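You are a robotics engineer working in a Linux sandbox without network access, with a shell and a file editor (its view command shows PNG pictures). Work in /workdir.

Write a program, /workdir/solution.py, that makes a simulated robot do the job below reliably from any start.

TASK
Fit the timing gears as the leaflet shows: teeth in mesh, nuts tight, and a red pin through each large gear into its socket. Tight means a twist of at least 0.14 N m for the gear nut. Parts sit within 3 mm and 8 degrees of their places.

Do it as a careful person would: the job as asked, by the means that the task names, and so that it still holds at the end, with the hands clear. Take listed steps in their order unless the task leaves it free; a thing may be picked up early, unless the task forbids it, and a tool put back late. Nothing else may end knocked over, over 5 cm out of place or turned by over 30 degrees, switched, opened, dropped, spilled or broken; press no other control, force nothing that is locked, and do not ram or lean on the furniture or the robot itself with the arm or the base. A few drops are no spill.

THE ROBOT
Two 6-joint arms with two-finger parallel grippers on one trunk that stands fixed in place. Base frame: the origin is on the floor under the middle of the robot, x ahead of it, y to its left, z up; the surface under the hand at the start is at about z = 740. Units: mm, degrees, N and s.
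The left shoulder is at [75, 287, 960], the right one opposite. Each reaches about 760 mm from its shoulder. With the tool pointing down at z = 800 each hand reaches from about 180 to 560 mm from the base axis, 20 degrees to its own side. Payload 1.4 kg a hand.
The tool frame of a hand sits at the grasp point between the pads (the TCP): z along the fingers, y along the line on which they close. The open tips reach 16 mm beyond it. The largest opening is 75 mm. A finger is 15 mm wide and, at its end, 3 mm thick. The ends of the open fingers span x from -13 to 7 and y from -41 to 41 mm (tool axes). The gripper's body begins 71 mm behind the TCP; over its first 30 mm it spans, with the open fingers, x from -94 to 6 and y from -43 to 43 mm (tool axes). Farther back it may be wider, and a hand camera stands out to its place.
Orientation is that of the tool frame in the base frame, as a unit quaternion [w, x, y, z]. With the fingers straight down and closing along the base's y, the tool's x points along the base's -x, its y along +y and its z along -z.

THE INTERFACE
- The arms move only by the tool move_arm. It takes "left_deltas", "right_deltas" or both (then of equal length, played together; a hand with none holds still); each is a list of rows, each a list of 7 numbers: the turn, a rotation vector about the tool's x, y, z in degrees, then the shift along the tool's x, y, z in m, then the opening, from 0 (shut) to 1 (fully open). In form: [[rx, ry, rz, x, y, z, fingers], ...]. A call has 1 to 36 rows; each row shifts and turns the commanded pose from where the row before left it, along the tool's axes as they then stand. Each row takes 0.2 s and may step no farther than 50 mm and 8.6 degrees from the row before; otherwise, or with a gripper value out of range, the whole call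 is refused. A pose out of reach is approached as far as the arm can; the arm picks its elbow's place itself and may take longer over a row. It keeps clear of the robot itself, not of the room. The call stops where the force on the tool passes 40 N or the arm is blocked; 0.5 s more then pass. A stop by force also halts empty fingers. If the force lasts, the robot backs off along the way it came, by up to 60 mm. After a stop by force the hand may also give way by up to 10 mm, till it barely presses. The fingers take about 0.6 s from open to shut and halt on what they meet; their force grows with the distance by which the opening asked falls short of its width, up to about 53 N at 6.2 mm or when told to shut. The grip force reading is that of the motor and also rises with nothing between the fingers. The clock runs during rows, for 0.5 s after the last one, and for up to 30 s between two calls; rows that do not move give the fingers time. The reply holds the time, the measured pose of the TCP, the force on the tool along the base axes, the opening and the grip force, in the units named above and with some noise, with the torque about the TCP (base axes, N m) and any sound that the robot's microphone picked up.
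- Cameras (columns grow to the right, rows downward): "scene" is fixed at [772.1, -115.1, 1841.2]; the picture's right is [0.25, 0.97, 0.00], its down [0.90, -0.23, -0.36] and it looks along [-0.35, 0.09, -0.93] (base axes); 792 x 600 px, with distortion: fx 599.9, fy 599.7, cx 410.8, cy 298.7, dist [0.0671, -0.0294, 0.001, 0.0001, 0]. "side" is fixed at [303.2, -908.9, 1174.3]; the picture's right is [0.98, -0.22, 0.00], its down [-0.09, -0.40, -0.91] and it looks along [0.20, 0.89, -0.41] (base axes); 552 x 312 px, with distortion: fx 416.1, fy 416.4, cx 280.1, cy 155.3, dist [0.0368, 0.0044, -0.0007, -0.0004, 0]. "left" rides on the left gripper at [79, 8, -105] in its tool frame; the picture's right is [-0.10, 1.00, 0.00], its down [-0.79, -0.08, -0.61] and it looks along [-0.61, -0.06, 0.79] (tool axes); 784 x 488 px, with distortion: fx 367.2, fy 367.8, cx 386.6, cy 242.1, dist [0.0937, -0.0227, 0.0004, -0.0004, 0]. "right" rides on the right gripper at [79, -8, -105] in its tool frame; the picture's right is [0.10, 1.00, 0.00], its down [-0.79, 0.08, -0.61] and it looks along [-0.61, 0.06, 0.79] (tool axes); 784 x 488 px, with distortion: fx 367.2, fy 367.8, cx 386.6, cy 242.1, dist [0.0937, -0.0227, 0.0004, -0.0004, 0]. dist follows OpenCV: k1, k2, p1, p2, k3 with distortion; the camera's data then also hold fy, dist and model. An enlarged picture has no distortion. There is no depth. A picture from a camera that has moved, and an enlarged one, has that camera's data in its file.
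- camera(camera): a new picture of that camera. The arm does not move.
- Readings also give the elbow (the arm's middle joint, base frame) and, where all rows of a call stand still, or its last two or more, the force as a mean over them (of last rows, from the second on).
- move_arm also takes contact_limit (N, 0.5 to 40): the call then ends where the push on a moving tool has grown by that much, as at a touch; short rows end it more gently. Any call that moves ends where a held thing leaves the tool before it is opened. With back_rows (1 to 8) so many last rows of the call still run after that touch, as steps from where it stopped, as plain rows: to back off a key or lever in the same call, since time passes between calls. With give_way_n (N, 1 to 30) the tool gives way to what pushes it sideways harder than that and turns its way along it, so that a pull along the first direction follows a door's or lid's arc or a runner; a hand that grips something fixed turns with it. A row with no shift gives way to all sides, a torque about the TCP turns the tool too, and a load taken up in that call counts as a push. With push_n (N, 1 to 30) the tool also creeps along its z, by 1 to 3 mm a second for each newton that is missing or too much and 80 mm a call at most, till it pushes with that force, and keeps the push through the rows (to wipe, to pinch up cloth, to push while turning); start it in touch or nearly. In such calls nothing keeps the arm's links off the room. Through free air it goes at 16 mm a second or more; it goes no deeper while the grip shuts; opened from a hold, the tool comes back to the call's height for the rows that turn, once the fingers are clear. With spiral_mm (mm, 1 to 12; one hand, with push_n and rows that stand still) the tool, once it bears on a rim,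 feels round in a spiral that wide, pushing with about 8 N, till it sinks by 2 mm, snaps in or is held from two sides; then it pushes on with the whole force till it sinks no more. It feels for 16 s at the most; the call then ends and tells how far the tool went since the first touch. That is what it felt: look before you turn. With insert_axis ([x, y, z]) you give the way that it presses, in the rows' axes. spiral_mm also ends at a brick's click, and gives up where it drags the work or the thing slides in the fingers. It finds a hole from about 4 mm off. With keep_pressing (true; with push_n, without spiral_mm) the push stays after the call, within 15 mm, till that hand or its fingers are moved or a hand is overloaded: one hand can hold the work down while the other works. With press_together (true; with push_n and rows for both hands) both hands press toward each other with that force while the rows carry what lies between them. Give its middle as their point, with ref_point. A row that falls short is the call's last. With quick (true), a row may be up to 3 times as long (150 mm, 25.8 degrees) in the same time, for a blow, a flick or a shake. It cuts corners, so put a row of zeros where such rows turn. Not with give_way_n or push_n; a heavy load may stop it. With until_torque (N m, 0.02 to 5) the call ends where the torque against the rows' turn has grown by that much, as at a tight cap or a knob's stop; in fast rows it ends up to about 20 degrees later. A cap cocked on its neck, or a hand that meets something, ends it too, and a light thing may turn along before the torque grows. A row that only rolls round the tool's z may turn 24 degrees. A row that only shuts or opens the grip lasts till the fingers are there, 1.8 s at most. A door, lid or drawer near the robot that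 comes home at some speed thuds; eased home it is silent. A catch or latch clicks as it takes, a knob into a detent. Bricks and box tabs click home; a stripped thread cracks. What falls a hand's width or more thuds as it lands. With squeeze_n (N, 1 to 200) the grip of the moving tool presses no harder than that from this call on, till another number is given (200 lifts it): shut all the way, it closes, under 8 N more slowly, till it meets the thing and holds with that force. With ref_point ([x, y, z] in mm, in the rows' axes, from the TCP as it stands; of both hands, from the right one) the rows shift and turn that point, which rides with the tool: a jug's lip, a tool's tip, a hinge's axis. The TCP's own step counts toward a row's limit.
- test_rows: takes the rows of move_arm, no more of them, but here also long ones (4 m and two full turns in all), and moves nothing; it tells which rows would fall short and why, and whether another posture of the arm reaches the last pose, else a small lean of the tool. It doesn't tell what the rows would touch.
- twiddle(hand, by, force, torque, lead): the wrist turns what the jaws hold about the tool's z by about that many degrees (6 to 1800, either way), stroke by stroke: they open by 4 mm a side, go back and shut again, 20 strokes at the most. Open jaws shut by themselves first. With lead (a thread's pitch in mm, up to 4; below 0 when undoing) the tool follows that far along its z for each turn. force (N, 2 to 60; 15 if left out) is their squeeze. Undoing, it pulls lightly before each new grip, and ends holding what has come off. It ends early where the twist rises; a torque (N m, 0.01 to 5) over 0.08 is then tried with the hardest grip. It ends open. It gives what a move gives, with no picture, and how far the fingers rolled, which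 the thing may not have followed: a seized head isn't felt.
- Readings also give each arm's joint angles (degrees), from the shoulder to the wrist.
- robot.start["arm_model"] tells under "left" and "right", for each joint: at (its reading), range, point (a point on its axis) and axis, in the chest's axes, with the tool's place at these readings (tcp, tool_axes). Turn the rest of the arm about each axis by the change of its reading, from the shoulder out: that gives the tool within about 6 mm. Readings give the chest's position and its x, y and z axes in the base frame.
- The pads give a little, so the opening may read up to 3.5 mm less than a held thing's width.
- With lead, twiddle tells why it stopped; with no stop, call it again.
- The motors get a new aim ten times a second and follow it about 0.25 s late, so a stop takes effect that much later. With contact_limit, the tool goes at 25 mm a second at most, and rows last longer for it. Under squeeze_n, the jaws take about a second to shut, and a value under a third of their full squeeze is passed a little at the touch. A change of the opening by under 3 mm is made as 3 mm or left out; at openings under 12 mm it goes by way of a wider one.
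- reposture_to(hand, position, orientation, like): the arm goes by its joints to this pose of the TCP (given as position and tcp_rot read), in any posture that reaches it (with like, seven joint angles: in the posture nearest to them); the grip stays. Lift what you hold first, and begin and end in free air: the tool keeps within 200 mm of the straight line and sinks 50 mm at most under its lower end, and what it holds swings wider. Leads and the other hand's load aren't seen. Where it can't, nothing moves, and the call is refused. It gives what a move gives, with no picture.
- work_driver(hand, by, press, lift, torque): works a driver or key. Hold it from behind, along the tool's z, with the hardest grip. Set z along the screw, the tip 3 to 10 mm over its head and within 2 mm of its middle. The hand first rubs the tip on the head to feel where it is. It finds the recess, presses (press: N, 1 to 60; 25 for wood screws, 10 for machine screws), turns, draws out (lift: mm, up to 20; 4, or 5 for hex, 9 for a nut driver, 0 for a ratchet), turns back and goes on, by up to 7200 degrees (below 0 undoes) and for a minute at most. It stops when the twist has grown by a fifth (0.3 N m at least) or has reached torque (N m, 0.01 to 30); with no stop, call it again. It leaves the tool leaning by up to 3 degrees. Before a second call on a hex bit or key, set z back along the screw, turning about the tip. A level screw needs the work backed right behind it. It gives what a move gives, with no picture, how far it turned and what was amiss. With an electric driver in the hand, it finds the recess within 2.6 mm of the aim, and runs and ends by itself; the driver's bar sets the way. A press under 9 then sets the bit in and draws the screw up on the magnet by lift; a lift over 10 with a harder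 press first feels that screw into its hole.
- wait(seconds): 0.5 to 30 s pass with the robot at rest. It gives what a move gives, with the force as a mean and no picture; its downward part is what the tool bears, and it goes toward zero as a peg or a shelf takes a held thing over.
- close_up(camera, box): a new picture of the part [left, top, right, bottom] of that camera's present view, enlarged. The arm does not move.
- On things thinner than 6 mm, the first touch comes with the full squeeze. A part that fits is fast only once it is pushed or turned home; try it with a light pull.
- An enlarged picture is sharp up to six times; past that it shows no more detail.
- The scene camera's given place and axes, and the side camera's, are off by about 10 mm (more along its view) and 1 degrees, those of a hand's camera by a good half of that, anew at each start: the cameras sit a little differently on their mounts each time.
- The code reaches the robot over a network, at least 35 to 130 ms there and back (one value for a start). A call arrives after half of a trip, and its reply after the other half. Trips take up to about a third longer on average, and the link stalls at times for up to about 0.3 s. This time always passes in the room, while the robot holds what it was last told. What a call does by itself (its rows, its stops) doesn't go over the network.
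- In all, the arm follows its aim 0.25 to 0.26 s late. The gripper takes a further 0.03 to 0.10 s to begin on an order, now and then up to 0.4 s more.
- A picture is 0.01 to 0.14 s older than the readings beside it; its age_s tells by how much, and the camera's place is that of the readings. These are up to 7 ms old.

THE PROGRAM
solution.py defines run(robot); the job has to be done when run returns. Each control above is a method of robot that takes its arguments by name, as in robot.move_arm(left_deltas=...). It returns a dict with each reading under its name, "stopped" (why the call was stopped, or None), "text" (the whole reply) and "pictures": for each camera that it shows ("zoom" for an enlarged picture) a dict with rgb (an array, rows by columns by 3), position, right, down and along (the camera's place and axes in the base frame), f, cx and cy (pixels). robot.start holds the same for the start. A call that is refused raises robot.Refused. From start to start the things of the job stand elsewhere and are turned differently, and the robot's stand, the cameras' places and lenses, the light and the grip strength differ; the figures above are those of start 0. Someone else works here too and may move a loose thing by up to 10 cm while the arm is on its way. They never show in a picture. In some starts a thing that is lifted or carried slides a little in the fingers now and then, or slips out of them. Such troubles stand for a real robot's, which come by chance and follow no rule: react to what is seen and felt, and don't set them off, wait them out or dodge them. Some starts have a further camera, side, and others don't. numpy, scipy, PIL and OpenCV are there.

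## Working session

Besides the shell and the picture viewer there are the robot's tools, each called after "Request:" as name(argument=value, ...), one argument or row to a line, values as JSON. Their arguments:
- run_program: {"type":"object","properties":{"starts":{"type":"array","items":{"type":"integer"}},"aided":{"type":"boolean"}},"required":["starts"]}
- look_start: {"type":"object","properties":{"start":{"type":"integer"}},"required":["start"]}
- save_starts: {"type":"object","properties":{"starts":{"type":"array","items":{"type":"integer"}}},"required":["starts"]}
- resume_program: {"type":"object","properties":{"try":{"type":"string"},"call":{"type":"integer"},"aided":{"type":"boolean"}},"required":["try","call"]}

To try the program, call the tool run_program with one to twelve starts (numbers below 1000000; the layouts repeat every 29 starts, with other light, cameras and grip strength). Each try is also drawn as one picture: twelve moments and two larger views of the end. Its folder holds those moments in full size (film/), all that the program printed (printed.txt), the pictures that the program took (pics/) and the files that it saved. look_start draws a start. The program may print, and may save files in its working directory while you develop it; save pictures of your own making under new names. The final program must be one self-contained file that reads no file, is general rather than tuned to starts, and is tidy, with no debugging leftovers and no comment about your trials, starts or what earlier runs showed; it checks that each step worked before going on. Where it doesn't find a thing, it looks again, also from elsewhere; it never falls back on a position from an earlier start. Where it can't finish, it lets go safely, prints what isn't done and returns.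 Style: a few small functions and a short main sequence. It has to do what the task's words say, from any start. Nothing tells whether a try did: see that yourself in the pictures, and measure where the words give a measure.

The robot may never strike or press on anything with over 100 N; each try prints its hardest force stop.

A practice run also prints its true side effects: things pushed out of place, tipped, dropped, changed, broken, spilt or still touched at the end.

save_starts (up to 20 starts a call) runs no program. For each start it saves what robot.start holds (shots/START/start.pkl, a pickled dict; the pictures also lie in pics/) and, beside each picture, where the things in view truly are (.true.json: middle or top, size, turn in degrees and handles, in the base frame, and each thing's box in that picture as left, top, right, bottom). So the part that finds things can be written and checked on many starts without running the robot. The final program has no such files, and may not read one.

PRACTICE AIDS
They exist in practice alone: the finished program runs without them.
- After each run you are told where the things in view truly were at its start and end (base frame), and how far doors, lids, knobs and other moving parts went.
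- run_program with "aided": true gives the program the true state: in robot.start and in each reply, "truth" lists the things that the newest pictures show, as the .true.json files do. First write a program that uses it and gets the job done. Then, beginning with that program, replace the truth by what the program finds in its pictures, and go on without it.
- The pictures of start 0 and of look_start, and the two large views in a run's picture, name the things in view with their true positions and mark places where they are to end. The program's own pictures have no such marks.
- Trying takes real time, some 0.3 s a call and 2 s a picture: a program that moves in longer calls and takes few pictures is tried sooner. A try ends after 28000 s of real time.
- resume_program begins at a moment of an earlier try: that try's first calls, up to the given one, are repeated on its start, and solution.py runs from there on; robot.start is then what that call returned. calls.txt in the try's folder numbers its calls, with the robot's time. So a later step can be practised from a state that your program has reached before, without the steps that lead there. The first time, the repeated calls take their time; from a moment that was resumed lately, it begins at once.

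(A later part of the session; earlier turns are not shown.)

```bash
cd /workdir && cat src/d_vision.py src/e_camera.py src/f_arm.py
```

```text
# ---------------------------------------------------------------- vision

GOOD_FIT = 0.45  # the share of a shape's edges that a picture has to show
FIXED = [0.1] * 3 + [0.03] * 3  # how far a thing may be from a pose that is known


class View:
    """An enlarged picture, in which shapes are fitted to the edges. M is a thing's pose in the camera's frame."""

    def __init__(self, picture):
        self.rgb, self.f = np.asarray(picture['rgb']), picture['f']
        self.centre = np.array([picture['cx'], picture['cy']])
        self.size = np.array(self.rgb.shape[1::-1])
        axes = Rotation.from_matrix(np.array([picture[k] for k in ('right', 'down', 'along')]).T)
        self.given = pose(axes.as_matrix(), np.array(picture['position']) - TABLE * Z)
        self.covered = np.zeros(self.rgb.shape[:2], np.uint8)
        self.cache = {}

    def pixels(self, points):
        return points[..., :2] / np.maximum(points[..., 2:], 5) * self.f + self.centre

    def cover(self, points, margin=1.0):
        """Leaves out what lies behind the hull of these points."""
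        hull = cv2.convexHull(np.round(self.pixels(points)).astype(np.int32))
        cv2.fillConvexPoly(self.covered, hull, 1)
        cv2.polylines(self.covered, [hull], True, 1, 3 + int(2 * margin * self.f / max(points[:, 2].mean(), 100)))

    def shows(self, points):
        uv = self.pixels(points)
        inside = (uv > 4).all(-1) & (uv < self.size - 5).all(-1) & (points[..., 2] > 20)
        u, v = np.moveaxis(np.clip(uv, 0, self.size - 1).astype(int), -1, 0)
        return inside & (self.covered[v, u] == 0)

    def colours(self, points):
        u, v = self.pixels(points[self.shows(points)]).round().astype(int).T
        return cv2.blur(self.rgb, (3, 3))[v, u].astype(float)

    def gradients(self, shrink, blur):
        if (shrink, blur) not in self.cache:
            small = cv2.resize(self.rgb, None, fx=1 / shrink, fy=1 / shrink, interpolation=cv2.INTER_AREA)
            tone = cv2.GaussianBlur(16 * np.sqrt(small.astype(np.float32) + 8), (0, 0), blur)
            self.cache[shrink, blur] = cv2.Sobel(tone, -1, 1, 0) / 8, cv2.Sobel(tone, -1, 0, 1) / 8
        return self.cache[shrink, blur]

    def grain(self, shrink):
        """The direction of the edges as a doubled angle (cosine, sine), fading where they are faint."""
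        if shrink not in self.cache:
            gx, gy = self.gradients(shrink, 0.7)
            power = (gx * gx + gy * gy).sum(2) + 30
            self.cache[shrink] = np.dstack([(gx * gx - gy * gy).sum(2) / power, 2 * (gx * gy).sum(2) / power])
        return self.cache[shrink]

    def outline(self, shape, M, screen):
        """The visible edge points of a shape, with their normals in the picture."""
        eye = inv(M)[:3, 3]
        points, tangents = shape.edges(eye)
        keep = self.shows(apply(M, points))
        keep[keep] = ~hidden(points[keep], eye, shape.rings) & ~screen(points[keep])
        seen = apply(M, points[keep])
        along = self.pixels(seen + 0.1 * tangents[keep] @ M[:3, :3].T) - self.pixels(seen)
        return points[keep], along[:, ::-1] * [1, -1] / (norm(along, axis=1, keepdims=True) + 1e-9)

    def motion(self, M, points):
        """The pixels of the points, and how they move with a nudge of the thing."""
        uv = self.pixels(apply(M, points))
        return uv, np.stack([self.pixels(apply(M @ nudge(0.01 * e), points)) - uv for e in np.eye(6)], -1) / 0.01

    def nearest_edges(self, uv, normals, reach):
        """For each point: how far along its normal the picture has an edge, and how clear that is."""
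        steps = np.arange(-np.ceil(reach) - 1, np.ceil(reach) + 1.1, 0.5)
        at = (uv[:, None] + steps[:, None] * normals[:, None]).astype(np.float32)
        gx, gy = (cv2.remap(g, at, None, cv2.INTER_CUBIC) for g in self.gradients(1, 1.0 if reach < 5 else 1.6))
        nx, ny = normals[:, None, :1], normals[:, None, 1:]
        edge = norm(gx * nx + gy * ny, axis=-1) - norm(gx * ny - gy * nx, axis=-1)
        before, middle, after = edge[:, :-2], edge[:, 1:-1], edge[:, 2:]
        peaks = np.where((middle >= before) & (middle > after) & (middle > 1), middle, 0)
        best = (np.sqrt(peaks) * np.exp(-1.4 * (steps[1:-1] / reach) ** 2)).argmax(1)
        a, b, c, peak = (values[np.arange(len(uv)), best] for values in (before, middle, after, peaks))
        fraction = np.clip(0.25 * (a - c) / np.minimum(a - 2 * b + c, -1e-6), -0.5, 0.5)
        return steps[best + 1] + fraction, np.minimum(peak / 6, 1)

    def search(self, shape, M, spread, screen):
        """A rough search within the covariance spread: (score, pose, step in pixels, the spread that is left)."""
        points, normals = self.outline(shape, M, screen)
        if len(points) < 20:
            return -1.0, M, 1, spread
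        every = len(points) // 300 + 1
        points, normals = points[::every], normals[::every]
        uv, moves = self.motion(M, points)
        modes = moves @ np.linalg.cholesky(spread)
        reach = 3 * norm(modes.mean(0), 2) + 4
        bends = modes - modes.mean(0)
        _, sizes, ways = np.linalg.svd(bends.reshape(-1, 6) / np.sqrt(len(uv)), full_matrices=False)
        step = int(np.clip(max(reach / 24, sizes[0] / 4, self.f / norm(M[:3, 3]) / 2.5) + 0.5, 1, 8))
        half = int(min(reach / step, 40))
        pad = half + 30
        padded = np.pad(self.grain(step), ((pad, pad), (pad, pad), (0, 0)))
        windows = np.lib.stride_tricks.sliding_window_view(padded, (2 * half + 1,) * 2, (0, 1))
        wanted = np.c_[normals[:, 0] ** 2 - normals[:, 1] ** 2, 2 * normals.prod(1)].astype(np.float32) / len(uv)
        offsets = np.stack(np.meshgrid(*[np.arange(-half, half + 1) * step] * 2), -1)
        penalty = 0.04 * (offsets ** 2).sum(-1) / reach ** 2
        counts = [min(int(2.5 * size / (1.2 * step) + 0.5), 7) for size in sizes[:2]]
        best = -1.0, uv
        for amounts in itertools.product(*[np.arange(-n, n + 1) * 2.5 / (n + 0.5) for n in counts]):
            bent = uv + bends @ (amounts @ ways[:2])
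            u, v = np.clip(np.round((bent + 0.5) / step - 0.5).astype(int) + 30, 0, np.array(windows.shape[1::-1]) - 1).T
            scores = np.tensordot(wanted, windows[v, u], 2) - penalty - 0.004 * np.dot(amounts, amounts)
            if scores.max() > best[0]:
                best = scores.max(), bent + offsets.reshape(-1, 2)[scores.argmax()]
        found = M
        for _ in range(2):
            uv, moves = self.motion(found, points)
            moves, trust = moves.reshape(-1, 6), 4 / len(uv) / step ** 2
            left = inv(trust * moves.T @ moves + inv(spread))
            pull = trust * moves.T @ (best[1] - uv).ravel() - inv(spread) @ twist(inv(M) @ found)
            found = found @ nudge(left @ pull)
        return best[0], found, step, left

    def fit(self, shape, M, spread, screen):
        """The pose near M at which the shape lies best on the edges: (score, pose, information matrix)."""
        score, found, step, left = self.search(shape, M, spread, screen)
        if step > 3:
            score, found, step, _ = self.search(shape, found, inv(inv(9 * left) + inv(spread)), screen)
        for k, reach in enumerate([2 * step + 2, 2 * step + 1, step + 2, step + 1.5, 2, 2]):
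            if k % 3 == 0:
                points, normals = self.outline(shape, found, screen)
            if score < 0 or len(points) < 20:
                return 0.0, M, np.zeros((6, 6))
            uv, moves = self.motion(found, points)
            gaps, clear = self.nearest_edges(uv, normals, reach)
            moves, change = (moves * normals[..., None]).sum(1), np.zeros(6)
            home = inv(spread) @ twist(inv(M) @ found)
            for _ in range(5):
                weights = clear / (1 + ((gaps - moves @ change) / (0.3 * reach)) ** 2) * (2 / reach) ** 3
                information = moves.T @ (moves * weights[:, None])
                change = np.linalg.solve(information + inv(spread), moves.T @ (weights * gaps) - home)
            found = found @ nudge(change)
        return np.mean(clear * (abs(gaps - moves @ change) < 0.9)), found, information


class Camera:
    """A camera whose true pose is learnt from what it sees: pose(x), for errors x with covariance P."""

    def __init__(self, robot, name):
        self.robot, self.name = robot, name
        picture = robot.start['pictures'][name]
        self.whole, self.barrel = View(picture), picture.get('dist', [0])[0]
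        self.x, self.P = np.zeros(6), np.diag(np.square([8, 8, 14, 1, 1, 1.0]))

    def pose(self, x=None):
        return self.whole.given @ nudge(self.x if x is None else x)

    def look(self, point, radius):
        """An enlarged picture of the ball of this radius around a point."""
        seen, size = apply(inv(self.pose()), point), self.whole.size
        ray = seen[:2] / max(seen[2], 20)
        middle = self.whole.centre + self.whole.f * ray * (1 + self.barrel * min(ray @ ray, 1))
        half = size / 2 * np.clip(2 * radius * self.whole.f * (1 + ray @ ray) / max(norm(seen), 20) / size[1], 1 / 6, 1)
        middle = np.clip(middle, half, size - half)
        box = [float(v) for v in (*(middle - half), *(middle + half))]
        return View(self.robot.close_up(camera=self.name, box=box)['pictures']['zoom'])

    def locate(self, view, shape, guesses, sigma, rings=(), held=False):
        """Fits a shape that is expected at one of the guesses, give or take sigma, among the rings: (score, pose).

        The poses lie in the world, or in the tool's frame if the thing is held. A good fit calibrates the camera.
        """
        eye, count = self.eye if held else self.pose, len(self.x)
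        start, P = np.r_[self.x, np.zeros(6)], block_diag(self.P, np.diag(np.square(sigma)))
        fits, here = [], self.pose()
        for guess in guesses:
            def place(x, guess=guess, middle=shift(apply(guess, shape.points.mean(0)))):
                return inv(eye(x[:count])) @ middle @ nudge(x[count:]) @ inv(middle) @ guess

            def screen(points, T=here @ place(start)):
                return hidden(apply(T, points), here[:3, 3], np.reshape(rings, (-1, 6)))
            G = slope(place, start)
            fits.append((*view.fit(shape, place(start), G @ P @ G.T + 1e-4 * np.eye(6), screen), place))
        score, found, information, place = max(fits, key=lambda fit: fit[0])
        information = information @ inv(np.eye(6) + np.diag(np.square([0.1] * 3 + [0.05] * 3)) @ information)
        x = start
        for _ in range(2):
            G = slope(place, x)
            gain = P @ G.T @ information @ inv(np.eye(6) + G @ P @ G.T @ information)
            x = start + gain @ (twist(inv(place(x)) @ found) + G @ (x - start))
        if score >= GOOD_FIT:
            P = P - gain @ G @ P
            self.x, self.P = x[:count], (P + P.T)[:count, :count] / 2
        return score, eye(x[:count]) @ place(x)


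# ---------------------------------------------------------------- the arms

LINKS = [(0, 0, 0), (20, 0, 0), (0, 0, 264), (-60, 0, 245), (0, 0, 74.1), (0, 0, 0)]
TOOL = np.array([44, 0, 166.2])
LIMITS = np.array([[-148, -88, 21, -88, 2, -118], [173, 118, 175, 88, 178, 118]], float)
FRICTION = np.array([0.17, 0.38, 0.19, 0.14, 0.18, 0.21])  # degrees by which a joint trails its aim
SOFTNESS = np.array([0.72, 0.72, 0.72, 1.4, 5.7, 5.7])  # degrees by which a joint yields to 1 N m

# What is learnt of an arm: where its base is; each joint's zero, sag, play and passing error; its camera's mount.
BASE, ZERO, SAG, PLAY, PASSING, MOUNT = slice(0, 3), *(slice(k, k + 6) for k in range(3, 33, 6))
PASSING_SIGMA = np.array([0.1, 0.06, 0.08, 0.12, 0.15, 0.15])
ARM_MEAN = np.r_[[0] * 9, 0, 0.05, 0.05, 0.1, 0.1, 0, 0.15, 0, 0, 0, 0.1, 0.1, [0] * 12]
ARM_SIGMA = np.r_[25, 25, 2, [2.2] * 6, 0.01, 0.08, 0.1, 0.3, 0.3, 0.3, 0.1, 0.03, 0.05, 0.05, 0.15, 0.15,
                  PASSING_SIGMA, 4, 4, 6, 0.4, 0.4, 0.4]


def tool_turn(yaw, pitch):
    """The fingers point down, tipped toward yaw by pitch, and close along a level line."""
    return rot(Z, yaw) @ rot(Y, 180 - pitch)


def leverage(joints, point):
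    """The torque on each joint from a weight of 1 N at the point."""
    arms, axes = point - joints[:, 0], joints[:, 1]
    return (arms[:, 0] * axes[:, 1] - arms[:, 1] * axes[:, 0]) / 1000


class Arm(Camera):
    """An arm and its camera. Poses are true ones in the world; q are the joint angles as the motors read them."""

    def __init__(self, robot, name):
        super().__init__(robot, name)
        self.side = 1 if name == 'left' else -1
        self.root = np.array([60, 300 * self.side, 960 - TABLE])
        self.axes = np.array([-self.side * Z, Y, Y, Y, -self.side * X, -self.side * Z])
        self.x, self.P = ARM_MEAN.copy(), np.diag(ARM_SIGMA ** 2)
        self.lean, self.droop, self.load = np.zeros(6), np.zeros(3), 0.0
        self.order = self.read(robot.start)
        self.q, self.opening = self.solve(self.order), self.width
        self.mount = inv(self.order) @ self.whole.given
        self.terms = self.error_terms(self.q, self.lean)
        self.part, self.hold = None, np.eye(4)  # what the hand holds, and its pose in the tool's frame

    def chain(self, q):
        """The tool's pose, and each joint's place and axis."""
        R, p, joints = np.eye(3), self.root, []
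        for link, axis, angle in zip(LINKS, self.axes, q - [0, 0, 0, 0, 90, 0]):
            p, R = p + R @ link, R @ rot(axis, angle)
            joints.append((p, R @ axis))
        return pose(R, p + R @ TOOL), np.array(joints)

    def solve(self, T):
        """The joint angles of the nominal arm for tool poses; out of reach, the elbow is straight."""
        wrist = T[..., :3, 3] - T[..., :3, :3] @ TOOL - self.root
        swing = np.arctan2(wrist[..., 1], wrist[..., 0])
        cos, sin = np.cos(swing)[..., None], np.sin(swing)[..., None]
        out, across = cos * T[..., 0, :3] + sin * T[..., 1, :3], cos * T[..., 1, :3] - sin * T[..., 0, :3]
        pitch = np.arctan2(out[..., 2], T[..., 2, 2]) % (2 * np.pi)
        r, z = norm(wrist[..., :2], axis=-1) - 20 - 74.1 * np.sin(pitch), wrist[..., 2] - 74.1 * np.cos(pitch)
        upper, fore = 264, np.hypot(245, 60)
        bend = np.arccos(np.clip((r * r + z * z - upper ** 2 - fore ** 2) / (2 * upper * fore), -1, 1))
        shoulder = np.arctan2(r, z) - np.arctan2(fore * np.sin(bend), upper + fore * np.cos(bend))
        elbow = bend + np.arctan2(60, 245)
        side, roll = np.arcsin(np.clip(-across[..., 2], -1, 1)), np.arctan2(across[..., 0], across[..., 1])
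        angles = [-self.side * swing, shoulder, elbow, pitch - shoulder - elbow, -self.side * side, -self.side * roll]
        return np.degrees(np.stack(angles, -1)) + [0, 0, 0, 0, 90, 0]

    def error_terms(self, q, lean):
        """The matrix that gives the joints' errors from x."""
        T, joints = self.chain(q)
        places = joints[:, 0]
        weights = [(1, 15, places[1:3].mean(0)), (2, 10, places[2:4].mean(0)), (3, 9, places[4]),
                   (5, 7, places[5] + 80 * T[:3, 2]), (5, self.load, T[:3, 3])]
        torques = sum(weight * leverage(joints, at) * (np.arange(6) <= last) for last, weight, at in weights)
        terms = np.zeros((6, len(self.x)))
        terms[:, ZERO] = terms[:, PASSING] = np.eye(6)
        terms[:, SAG], terms[:, PLAY] = np.diag(torques), -np.diag(lean)
        return terms

    def tool(self, x=None):
        x = self.x if x is None else x
        return shift(x[BASE]) @ self.chain(self.q + self.terms @ x)[0]

    def eye(self, x=None):
        """The camera's pose in the tool's frame."""
        return self.mount @ nudge((self.x if x is None else x)[MOUNT])

    def pose(self, x=None):
        return self.tool(x) @ self.eye(x)

    def held(self):
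        return self.tool() @ self.hold

    def lowest(self, T):
        """The height of what hangs lowest with the tool at T."""
        tips = [(0, y, 16) for y in (-self.opening / 2, self.opening / 2)]
        load = [apply(self.hold, hull) for hull in self.part.hulls()] if self.part else []
        return apply(T, np.vstack([tips, *load]))[:, 2].min()

    def readings_for(self, T):
        """The readings at which the tool, coming from where it is, is truly at T."""
        true = self.solve(shift(-self.x[BASE]) @ T)
        lean = np.clip(self.lean + (true - self.q - self.terms @ self.x) / 0.15, -1, 1)
        return true - self.error_terms(true, lean) @ self.x

    def read(self, reply):
        w, *xyz = reply[self.name + '_tcp_rot']
        self.width = reply[self.name + '_width']
        return pose(Rotation.from_quat([*xyz, w]).as_matrix(), np.array(reply[self.name + '_position']) - TABLE * Z)

    def moved(self, path):
        """Notes that the joints have gone along this path."""
        travel = 0
        for q in path:
            self.lean = np.clip(self.lean + (q - self.q) / 0.15, -1, 1)
            travel, self.q = travel + abs(q - self.q), q
        fade = np.ones(len(self.x))
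        fade[PASSING] = np.exp(-travel / 10 - 0.3 * np.minimum(travel, 0.5))
        self.x, self.P = fade * self.x, np.outer(fade, fade) * self.P
        self.P[PASSING, PASSING] += np.diag(PASSING_SIGMA ** 2 * (1 - fade[PASSING] ** 2))
        self.terms = self.error_terms(self.q, self.lean)

    def look(self, point, radius):
        view = super().look(point, radius)
        self.moved([self.solve(view.given @ inv(self.mount))])
        for block in finger_blocks(self.width):
            view.cover(apply(inv(self.eye()), block))
        view.cover(apply(inv(self.eye()), list(itertools.product((6, -94), (-70, 70), (-55, -75)))))
        return view

    def aim(self, q):
        """Where to aim the soft joints so that they come to q, bearing the load; a load below 0 presses down."""
        T, joints = self.chain(q)
        return q - SOFTNESS * self.load * leverage(joints, apply(T, 12 * Z))

    def order_to(self, q):
        """The rows that bring the commanded pose to these joint angles."""
        goal = shift(self.droop) @ self.chain(q)[0]
        step, self.order = twist(inv(self.order) @ goal), goal
        count = int(max(norm(step[:3]) / 48, norm(step[3:]) / 8.4)) + 1
        ways = [rot(step[3:], -k / count) @ step[:3] / count / 1000 for k in range(count)]
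        return [[float(v) for v in (*step[3:] / count, *way, self.opening / 75)] for way in ways]

    def rows(self, path, start=None):
        """Rows along a path of readings, with each joint aimed ahead by as much as friction holds it back."""
        rows, push, before = [], np.zeros(6), self.q if start is None else start
        for q in path:
            push, before = np.clip(push + (q - before) / 0.08, -1, 1), q
            rows += self.order_to(self.aim(q) + FRICTION * push)
        return rows

    def rest(self, count):
        return [[0, 0, 0, 0, 0, 0, float(self.opening / 75)]] * count

    def send(self, rows, path=(), **options):
        """Runs the rows; tells whether they ran to their end."""
        for first in range(0, len(rows), 36):
            reply = self.robot.move_arm(**{self.name + '_deltas': rows[first:first + 36]}, **options)
            reading = self.read(reply)
            cut_short = bool(reply['stopped']) or 'out of reach' in reply['text']
            if cut_short:
                break
        self.moved([*([] if cut_short else path[:-1]), self.solve(reading)])
        if cut_short or 'push_n' in options:
            self.order = reading
        return not cut_short

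    def follow(self, path, free=True, rest=0, **options):
        """Goes along a path of readings. In free air, what the joints fall short by is made up for from then on."""
        done = self.send(self.rows(path) + self.rest(rest), path, **options)
        if done and free:
            self.droop += 0.3 * (self.chain(path[-1])[0] - self.chain(self.q)[0])[:3, 3]
        return done

    def sweep(self, start, goal, stride=32.0, turn=6.5):
        """A straight path in joint space, cut into rows."""
        poses = [self.chain(q)[0] for q in np.linspace(start, goal, 7)]
        steps = [twist(inv(a) @ b) for a, b in zip(poses, poses[1:])]
        count = 6 * max(max(norm(step[:3]) / stride, norm(step[3:]) / turn) for step in steps)
        return list(np.linspace(start, goal, int(count) + 2)[1:])

    def line(self, start, goal, stride=15.0, turn=6.0):
        """A straight path of the tool, cut into rows."""
        spin, way = twist(inv(start) @ goal)[3:], goal[:3, 3] - start[:3, 3]
        count = int(max(norm(way) / stride, norm(spin) / turn)) + 1
        return [self.readings_for(pose(start[:3, :3] @ rot(spin, k / count), start[:3, 3] + way * k / count))
                for k in range(1, count + 1)]

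    def go(self, T, stride=15.0, **options):
        return self.follow(self.line(self.tool(), T, stride), **options)

    def settle(self, T, within, tries=5):
        """Goes to T and corrects till the fingertips are that near it; half as near will do in height."""
        for _ in range(tries):
            if norm((apply(self.tool(), 12 * Z) - apply(T, 12 * Z)) * [1, 1, 0.5]) < within:
                return True
            self.go(T)
        return False

    def grip(self, opening, rest=3, **options):
        self.opening = opening
        self.send(self.rest(rest), **options)
```

```bash
cd /workdir && cat src/g_survey.py src/h_plan.py
```

```text
# ---------------------------------------------------------------- the bench and what lies on it

CELL, LEVEL = 0.8, 14.0  # the top view's mm per pixel, and the height of its plane


class TopView(View):
    """The table as seen from straight above, put together from enlarged pictures of one camera."""

    def __init__(self, camera, spots, radius):
        views = [camera.look(spot, radius) for spot in spots]
        self.camera, self.eye, self.cache = camera, camera.pose(), {}
        self.corner = np.min(spots, 0) + [-radius, -radius, LEVEL]
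        cells = np.indices(((np.ptp(spots, axis=0)[:2] + 2 * radius) / CELL).astype(int)).transpose(1, 2, 0)
        points = apply(inv(self.eye), self.corner + CELL * cells @ np.eye(2, 3)).astype(np.float32)
        self.rgb, best = np.zeros(points.shape, np.uint8), np.ones(points.shape[:2])
        for view in views:
            uv = view.pixels(points).astype(np.float32)
            outward = abs(2 * uv / view.size - 1).max(-1) + cv2.remap(view.covered, uv, None, cv2.INTER_NEAREST)
            better = outward < best
            self.rgb[better], best[better] = cv2.remap(view.rgb, uv, None, cv2.INTER_LINEAR)[better], outward[better]
        self.seen = best < 1
        self.sort_colours()

    def sort_colours(self):
        """Tells the green of the table, blue and red apart, whatever the camera's colour cast."""
        smooth = cv2.blur(self.rgb, (3, 3)) + np.float32(6)
        tint = np.log(smooth[..., 1:2] / smooth[..., ::2])
        samples = tint[self.seen][::50]
        tint -= samples[np.argsort(samples.sum(1))[len(samples) * 6 // 10:len(samples) * 8 // 10 + 1]].mean(0)
        self.table, self.blue = (self.seen & (norm(tint - at, axis=2) < r) for at, r in ((0, 0.16), ((0, -0.28), 0.12)))
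        self.red = self.seen & (tint[..., 0] < -0.6) & (tint[..., 1] < 0.2)

    def point(self, cells, z):
        """The points at height z that these cells show."""
        eye = self.camera.pose()
        rays = apply(eye @ inv(self.eye), self.corner + CELL * np.asarray(cells) @ np.eye(2, 3)) - eye[:3, 3]
        return eye[:3, 3] + rays * (z - eye[2, 3]) / rays[..., 2:]

    def around(self, image, cell, radius):
        """The image's values on a circle."""
        cells = cell + polar(radius / CELL, np.arange(0, 360, 10))[:, :2]
        return image[tuple(np.clip(cells, 0, np.array(image.shape[:2]) - 1).round().astype(int).T)]

    def matches(self, shape, level, turns, shrink=1):
        """Where the shape's edges of this level lie along the picture's, best first: (cell, turn)."""
        keep, grain, scores = abs(shape.points[:, 2] - level) < 1, self.grain(shrink), []
        half = int(norm(shape.points[keep, :2], axis=1).max() / CELL / shrink) + 2
        for turn in turns:
            points, (dx, dy, _) = shape.points[keep] @ rot(Z, -turn), (shape.tangents[keep] @ rot(Z, -turn)).T
            kernel = np.zeros((2 * half + 1, 2 * half + 1, 2), np.float32)
            cells = np.round(points[:, :2] / CELL / shrink).astype(int) + half
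            np.add.at(kernel, tuple(cells.T), np.c_[dx * dx - dy * dy, -2 * dx * dy] / len(cells))
            scores.append(sum(cv2.filter2D(grain[..., k], -1, kernel[..., k]) for k in (0, 1)))
        best, turn = np.max(scores, 0), np.argmax(scores, 0)
        peaks = np.argwhere((best == cv2.dilate(best, np.ones((half, half)))) & (best > 0.45 * best.max()))
        peaks = sorted(map(tuple, peaks), key=lambda peak: -best[peak])
        return [((np.array(peak) + 0.5) * shrink - 0.5, turns[turn[peak]]) for peak in peaks]

    def blobs(self, mask, least, most):
        """The patches of a mask whose area lies within bounds: (cell, direction of the long axis)."""
        _, labels, stats, _ = cv2.connectedComponentsWithStats(mask.astype(np.uint8))
        for label in np.flatnonzero((least < stats[:, -1] * CELL ** 2) & (stats[:, -1] * CELL ** 2 < most)):
            cells = np.argwhere(labels == label)
            yield cells.mean(0), bearing(np.linalg.eigh(np.cov(cells.T))[1][:, 1])

    def sightings(self, kind):
        """For each cell that may show such a part, the poses that it may have."""
        if kind is PIN:
            for cell, direction in self.blobs(self.red, 70, 900):
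                lying = [upright(self.point(cell, 7), direction + turn) @ pose(rot(Y, 90), -38 * X) for turn in (0, 180)]
                yield cell, [shift(self.point(cell, 42) - 42 * Z), *lying]
            return
        for cell, turn in self.matches(kind.shape, kind.face, np.arange(5) * kind.period / 5 if kind.period else [0]):
            base = RACK_TOP if kind is WASHER and self.around(self.blue, cell, 20).mean() > 0.1 else 0
            if self.around(self.blue, cell, 0.7 * kind.radius).mean() < 0.5:
                yield cell, [upright(self.point(cell, base + kind.face) - kind.face * Z, turn)]

    def ground(self, known):
        """What stands on the table besides the known rings, as rings, and its free places (x, y, room)."""
        step, disc = 15, cv2.getStructuringElement(cv2.MORPH_ELLIPSE, (7, 7))
        table, blue, seen = (cv2.blur(mask.astype(np.float32), (9, 9))[::step, ::step] > 0.5
                             for mask in (self.table, self.blue, self.seen))
        _, labels, stats, _ = cv2.connectedComponentsWithStats(table.astype(np.uint8))
        table = labels == 1 + stats[1:, -1].argmax()
        points = self.point(step * np.indices(table.shape).transpose(1, 2, 0), 5)[..., :2]
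        other = np.maximum.accumulate(table) & ~table & (gap(points, known) > 10)
        tall = cv2.morphologyEx((other | ~seen).astype(np.uint8), cv2.MORPH_OPEN, disc) * seen
        tops = np.where(tall, 2.7 * step * CELL * np.cumsum(tall, 0), 16 * (blue & other))
        room = cv2.distanceTransform(np.pad(table, 1).astype(np.uint8), cv2.DIST_L2, 5)[1:-1, 1:-1] * step * CELL
        clutter = [(*at, -1, 7, 0, top) for at, top in zip(points[tops > 0], tops[tops > 0])]
        return clutter, np.dstack([points, room])[::4, ::4].reshape(-1, 3)


def gap(points, rings):
    """How far each point is from the nearest ring, seen from above."""
    rings = np.reshape(rings, (-1, 6))
    return (norm(points[..., None, :2] - rings[:, :2], axis=-1) - rings[:, 3]).min(-1)


class Bench:
    """What is known of the work: the case's pose, the loose parts, the fitted ones, and what else is in the way."""

    def __init__(self, robot):
        self.scene, self.arms = Camera(robot, 'scene'), [Arm(robot, 'left'), Arm(robot, 'right')]
        self.case, self.loose, self.fitted, self.clutter, self.places = None, [], {}, [], np.zeros((0, 3))

    def parts(self):
        return [*self.loose, *self.fitted.values()]

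    def missing(self, kind):
        return kind.count - sum(part.kind is kind for part in self.parts())

    def on_case(self, rings):
        return [(*apply(self.case, [x, y, 0])[:2], *rest) for x, y, *rest in rings]

    def rings(self, but=None):
        """The case's studs and the parts, but for one and for what is in a hand."""
        others = [part for part in self.parts() if part not in (but, *(arm.part for arm in self.arms))]
        return self.on_case(CASE.rings) + [ring for part in others for ring in part.rings()]

    def tray(self):
        """Rings that hold the case's floor and rim."""
        return self.on_case([(*at, -1, 62 if name in SOCKETS else 42, 0, 17) for name, at in STUDS.items()]
                            + [(x, y, -1, 42, 0, 17) for x, y in ((45, 0), (-20, 45), (-20, -45))])

    def seats(self, at, z, yaws=range(0, 360, 10)):
        return np.array([self.case @ upright((*at, z), yaw) for yaw in yaws])


def turned_to_hole(view, eye, T):
    """A large gear's pose, turned by whole teeth so that its x axis runs through the red ring round its hole."""
    poses, redness = [T @ upright((0, 0, 0), turn) for turn in np.arange(0, 359, LARGE.period)], []
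    for turned in poses:
        red, green, _ = view.colours(apply(inv(eye) @ turned, polar(5.9, np.arange(0, 360, 15), FACE) + PIN_CIRCLE * X)).T
        redness.append(np.sum(red + 6 > 1.5 * (green + 6)))
    return poses[np.argmax(redness)] if max(redness) > 6 else T


def inspect(bench, camera, part, sigma, guesses=None):
    """Looks at a part that lies within sigma (across, up, tilt) of its pose, or of a guess, and notes its pose."""
    kind, (across, up, tilt), guesses = part.kind, sigma, guesses or [part.T]
    view = camera.look(part.middle(), max(kind.radius, kind.height / 2) + 10 + 3 * across)
    turns = np.array([0, 1, -1]) * kind.period / 3 if kind.period else [0]
    guesses = [guess @ upright((0, 0, 0), turn) for guess in guesses for turn in turns]
    spin = 5 if max(map(tilt_of, guesses)) > 60 else kind.period / 12 + 0.01
    score, T = camera.locate(view, kind.shape, guesses, [across, across, up, tilt, tilt, spin], bench.rings(part))
    if score < GOOD_FIT:
        raise Trouble(f'the {kind.name} is not where it should be')
    if kind.period:
        turn = yaw_of(inv(part.T) @ T)
        T = T @ upright((0, 0, 0), wrap(turn, kind.period) - turn)
    part.T = turned_to_hole(view, camera.pose(), T) if kind is LARGE else T
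    return score


def inspect_loose(bench, camera, part, across, guesses=None):
    """The same for a part that rests somewhere; a washer may have tipped off its post."""
    if part.kind is not WASHER:
        on_table = gap(part.middle(), bench.tray()) > 0
        return inspect(bench, camera, part, (across, 0.2, 0.1) if on_table else (across, 3, 3), guesses)
    flat = upright(part.middle() - 2 * Z, yaw_of(part.T))
    tipped = [about(part.middle(), rot(polar(1, way), 30)) @ flat for way in range(0, 360, 90)]
    return inspect(bench, camera, part, (across, across, across), [part.T, flat, *tipped] if across > 3 else None)


def find_case(bench, top):
    for cell, turn in top.matches(CASE, 16.6, np.arange(-180, 180, 4), 3)[:3]:
        guess = upright(top.point(cell, 16.6) - 16.6 * Z, turn)
        view = top.camera.look(guess[:3, 3], 160)
        score, T = top.camera.locate(view, CASE, [guess], [20, 20, 0.1, 0.03, 0.03, 2])
        if score >= GOOD_FIT:
            bench.case = upright(T[:3, 3] * [1, 1, 0], yaw_of(T))
            top.camera.locate(view, CASE, [bench.case], FIXED)
            return


def find_parts(bench, top):
    """Takes a closer look at whatever on the table resembles a missing part."""
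    for kind in KINDS:
        looks = bench.missing(kind) + 4
        for cell, guesses in top.sightings(kind) if bench.missing(kind) else ():
            part = Part(kind, guesses[0])
            beside = top.around(top.table, cell, kind.radius + 14)
            if beside.mean() < 0.25 or gap(top.point(cell, LEVEL), bench.rings() + bench.tray()) < 3:
                continue
            with suppress(Trouble):
                if inspect_loose(bench, top.camera, part, 4, guesses) > 0.55:
                    inner, outer = (top.around(top.rgb, cell, radius) for radius in (0.75 * kind.radius, kind.radius + 14))
                    part.shade = np.median(inner) / np.median(outer[beside])
                    bench.loose.append(part)
            looks -= 1
            if not looks or not bench.missing(kind):
                break


def survey(bench):
    """With the arms out of the way, finds all that the scene camera shows."""
    for part in list(bench.loose):
        try:
            inspect_loose(bench, bench.scene, part, 2)
        except Trouble:
            bench.loose.remove(part)
    top = TopView(bench.scene, [(x, y, 0) for x in (340, 640) for y in (-480, -160, 160, 480)], 200)
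    if bench.case is None:
        find_case(bench, top)
    if bench.case is not None:
        find_parts(bench, top)
        bench.clutter, bench.places = top.ground(bench.rings() + bench.tray())


# ---------------------------------------------------------------- planning

CARRY = 78.0  # the height at which what hangs lowest clears the studs and the standing pins
PITCHES = [-40, -25, -12, 0, 8, 16, 24, 30, 35, 40, 44, 48, 51, 53, 55, 56, 58]
OPEN_TO_TAKE, OPEN_TO_LEAVE = 14, 7


def grasp_pose(pinch, yaw, pitch):
    """The tool's pose with its fingertips at height pinch on the z axis."""
    R, lean = tool_turn(yaw, pitch), np.sin(np.radians(pitch))
    return pose(R, (pinch + (FINGER_FRONT - 3 * lean) * abs(lean)) * Z - R @ [3 * lean, 0, 16])


def grasps_for(kind, T):
    """The tool poses, in its frame, that grip a part which lies at T, and what speaks against each."""
    if tilt_of(T) > 60:
        frame = inv(T) @ upright(apply(T, (kind.pinch + 2) * Z), bearing(T[:3, 2]))
        yaws, pinch, highest = (0, 180), -4.5, -2
    else:
        frame, yaws, pinch, highest = np.eye(4), range(0, 360, 10), kind.pinch, max(kind.height - 5, 1)
    grasps, faults = [], []
    for yaw, pitch in itertools.product(yaws, PITCHES):
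        height = max(pinch, max(0.5, 2.4 * (pitch - 53)) - (T @ frame)[2, 3])  # keeps the camera off the table
        if height <= highest:
            grasps.append(frame @ grasp_pose(height, yaw, pitch))
            faults.append((np.degrees((T @ grasps[-1])[2, 1]) / 5) ** 2 + (kind is NUT) * (wrap(yaw, 60) / 5) ** 2)
    return np.array(grasps), np.array(faults)


def strain(arm, T):
    """How awkward tool poses are for the arm; infinite where its joints can't take them."""
    q = arm.solve(shift(-arm.x[BASE]) @ T) - arm.x[ZERO]
    spare = np.minimum(q - LIMITS[0], LIMITS[1] - q).min(-1)
    cost = (q[..., 5] / 60) ** 2 + ((q[..., 4] - 90) / 40) ** 2 + ((180 - tilt_of(T)) / 24) ** 2
    return np.where(spare < 3, np.inf, cost + 30 / np.maximum(spare, 3))


def effort(arm, places, grasps):
    """The strain of coming straight down to a part at each of the places, with each of the grasps."""
    raised = places.copy()
    raised[..., 2, 3] = CARRY + 3
    return np.maximum(*(strain(arm, T[..., None, :, :] @ grasps) for T in (places, raised)))


def hand_points(arm, opening):
    """Points on the fingers, and points on the gripper's body and its camera, in the tool's frame."""
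    fingers = [np.linspace(block[:4], block[4:], 5).reshape(-1, 3) for block in finger_blocks(opening)]
    fingers += [(rim[::4] + rim[3::4]) / 2 for rim in fingers]
    body = list(itertools.product(np.linspace(-94, 6, 6), np.linspace(-43, 43, 5), [-71]))
    camera = apply(arm.mount, list(itertools.product((-12, 0, 12), (-12, 0, 12), (-23, -11, 1))))
    return np.vstack(fingers), np.vstack([body, camera])


def obstacles(bench, part=None):
    """The rings that a hand has to keep clear of; it may reach down beside a washer's post."""
    on_rack = part is not None and part.kind is WASHER
    return np.array(bench.rings(part) + bench.tray() + [ring for ring in bench.clutter if ring[5] > 16 or not on_rack])


def crowding(T, hand, rings):
    """How near the hand at T comes to the rings, the table and the robot's trunk; infinite where it is too near."""
    fingers, body = (apply(T, points) for points in hand)
    points, room = np.vstack([fingers, body]), min(10, body[:, 2].min() + 3.5, body[:, 0].min() - 95)
    near = (rings[:, 5] > points[:, 2].min() - 10) & (norm(rings[:, :2] - T[:2, 3], axis=1) < rings[:, 3] + 170)
    x, y, _, radius, _, top = rings[near].T
    room = np.maximum(np.hypot(points[:, :1] - x, points[:, 1:2] - y) - radius, points[:, 2:] - top).min(initial=room)
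    return np.inf if room < 1.5 or fingers[:, 2].min() < 0 else 20 / room - 2


def best_goal(bench, arm, part, grasps, goals, costs=0):
    """The best (cost, grasp, goal) to put a part down with, given what each goal and grasp cost beforehand."""
    hand, rings = hand_points(arm, part.kind.width + OPEN_TO_LEAVE), obstacles(bench, part)
    costs, best = costs + effort(arm, goals, grasps), (np.inf, None, None)
    for index in np.argsort(costs, None)[:2000]:
        goal, grasp = divmod(index, len(grasps))
        if costs[goal, grasp] >= best[0]:
            break
        cost = costs[goal, grasp] + crowding(goals[goal] @ grasps[grasp], hand, rings)
        if cost < best[0]:
            best = cost, grasps[grasp], goals[goal]
    return best


def best_move(bench, part, goals, later=0):
    """The best (cost, grasp, goal, arm) to take a part to a goal with, given what each goal costs later on."""
    moves, rings = [], obstacles(bench, part)
    grasps, faults = grasps_for(part.kind, part.T)
    for arm in bench.arms:
        costs, hand = faults + effort(arm, part.T, grasps), hand_points(arm, part.kind.width + OPEN_TO_TAKE)
        for k in np.flatnonzero(costs < np.inf):
            costs[k] += crowding(part.T @ grasps[k], hand, rings)
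        usable = costs < np.inf
        moves.append((*best_goal(bench, arm, part, grasps[usable], goals, costs[usable] + later), arm))
    return min(moves, key=lambda move: move[0])


def stance_of(kind, T):
    """The pose in which a part that is held or lies like T rests on the table's origin."""
    if tilt_of(T) < 60:
        return np.eye(4)
    return pose(rot(Y, 90) @ rot(Z, -bearing(-T[2, :2])), (-kind.height / 2, 0, kind.radius))


def resting_poses(bench, part, stance):
    """Poses in which the part could rest on a free place of the table, turned every way."""
    reach = max(part.kind.radius, part.kind.height / 2)
    free = (bench.places[:, 2] > reach + 20) & (gap(bench.places, bench.rings(part)) > reach + 30)
    places = bench.places[free & (norm(bench.places[:, :2] - (400, 0), np.inf, 1) < 400)]
    poses = [upright((x, y, 0), yaw) @ stance for x, y, _ in places for yaw in range(0, 360, 45)]
    return np.reshape(poses, (-1, 4, 4))


def plan_move(bench, part, goals):
    """How to take a part to a goal, or first to a place from where that is easier: (arm, grasp, goal, direct)."""
    moves = [(*best_move(bench, part, goals), True)]
    if moves[0][0] > 14:
        stance = stance_of(part.kind, part.T)
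        stops, (grasps, faults) = resting_poses(bench, part, stance), grasps_for(part.kind, stance)
        later = [effort(arm, stops, grasps) + faults + effort(arm, goals, grasps).min(0) for arm in bench.arms]
        moves.append((*best_move(bench, part, stops, np.min(later, (0, 2))[:, None] + 3), False))
    cost, grasp, goal, arm, direct = min(moves, key=lambda move: move[0])
    if cost == np.inf:
        raise Trouble(f'no hand can take the {part.kind.name} to its place')
    return arm, grasp, goal, direct


def plan_strokes(bench, nut):
    """How to turn a nut down its stud: (arm, pitch, first yaw, last yaw)."""
    ends = np.array([shift((*nut.T[:2, 3], z)) for z in (THREAD_START, NUT_SEAT)])
    rings, plans = obstacles(bench, nut), []
    for arm, pitch in itertools.product(bench.arms, range(0, 50, 5)):
        yaws, hand = bearing(nut.T[:3, 3] - arm.root) + np.arange(-120, 121, 10), hand_points(arm, 31)
        grasps = np.array([grasp_pose(NUT.pinch, yaw, pitch) for yaw in yaws])
        costs = effort(arm, ends, grasps).max(0)
        for k in np.flatnonzero(costs < np.inf):
            costs[k] += crowding(ends[1] @ grasps[k], hand, rings)
        for steps, last in itertools.product((6, 12, 18), range(len(yaws))):
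            if last + steps < len(yaws):
                plans.append((costs[last:last + steps + 1].max() + 60 / steps, arm, pitch, yaws[last + steps], yaws[last]))
    cost, *plan = min(plans, key=lambda plan: plan[0])
    if cost == np.inf:
        raise Trouble('no hand can turn the nut')
    return plan


def vantage(bench, arm, point, turn, pitch, height):
    """A tool pose, with the fingertips at this height, from which the arm's camera sees a point; or None."""
    hand, rings = hand_points(arm, 75), obstacles(bench) if bench.case is not None else np.zeros((0, 6))
    for pitch in range(pitch, 50, 5):
        R = tool_turn(bearing(point - arm.root) + turn, pitch)
        eye, ray = R @ arm.mount[:3, 3], R @ arm.mount[:3, :3] @ [0, -0.27, 1]
        T = pose(R, point + ray * (height - 16 * R[2, 2] + eye[2] - point[2]) / ray[2] - eye)
        if strain(arm, T) < 8 and crowding(T, hand, rings) < 0.1:
            return T
    return None
```

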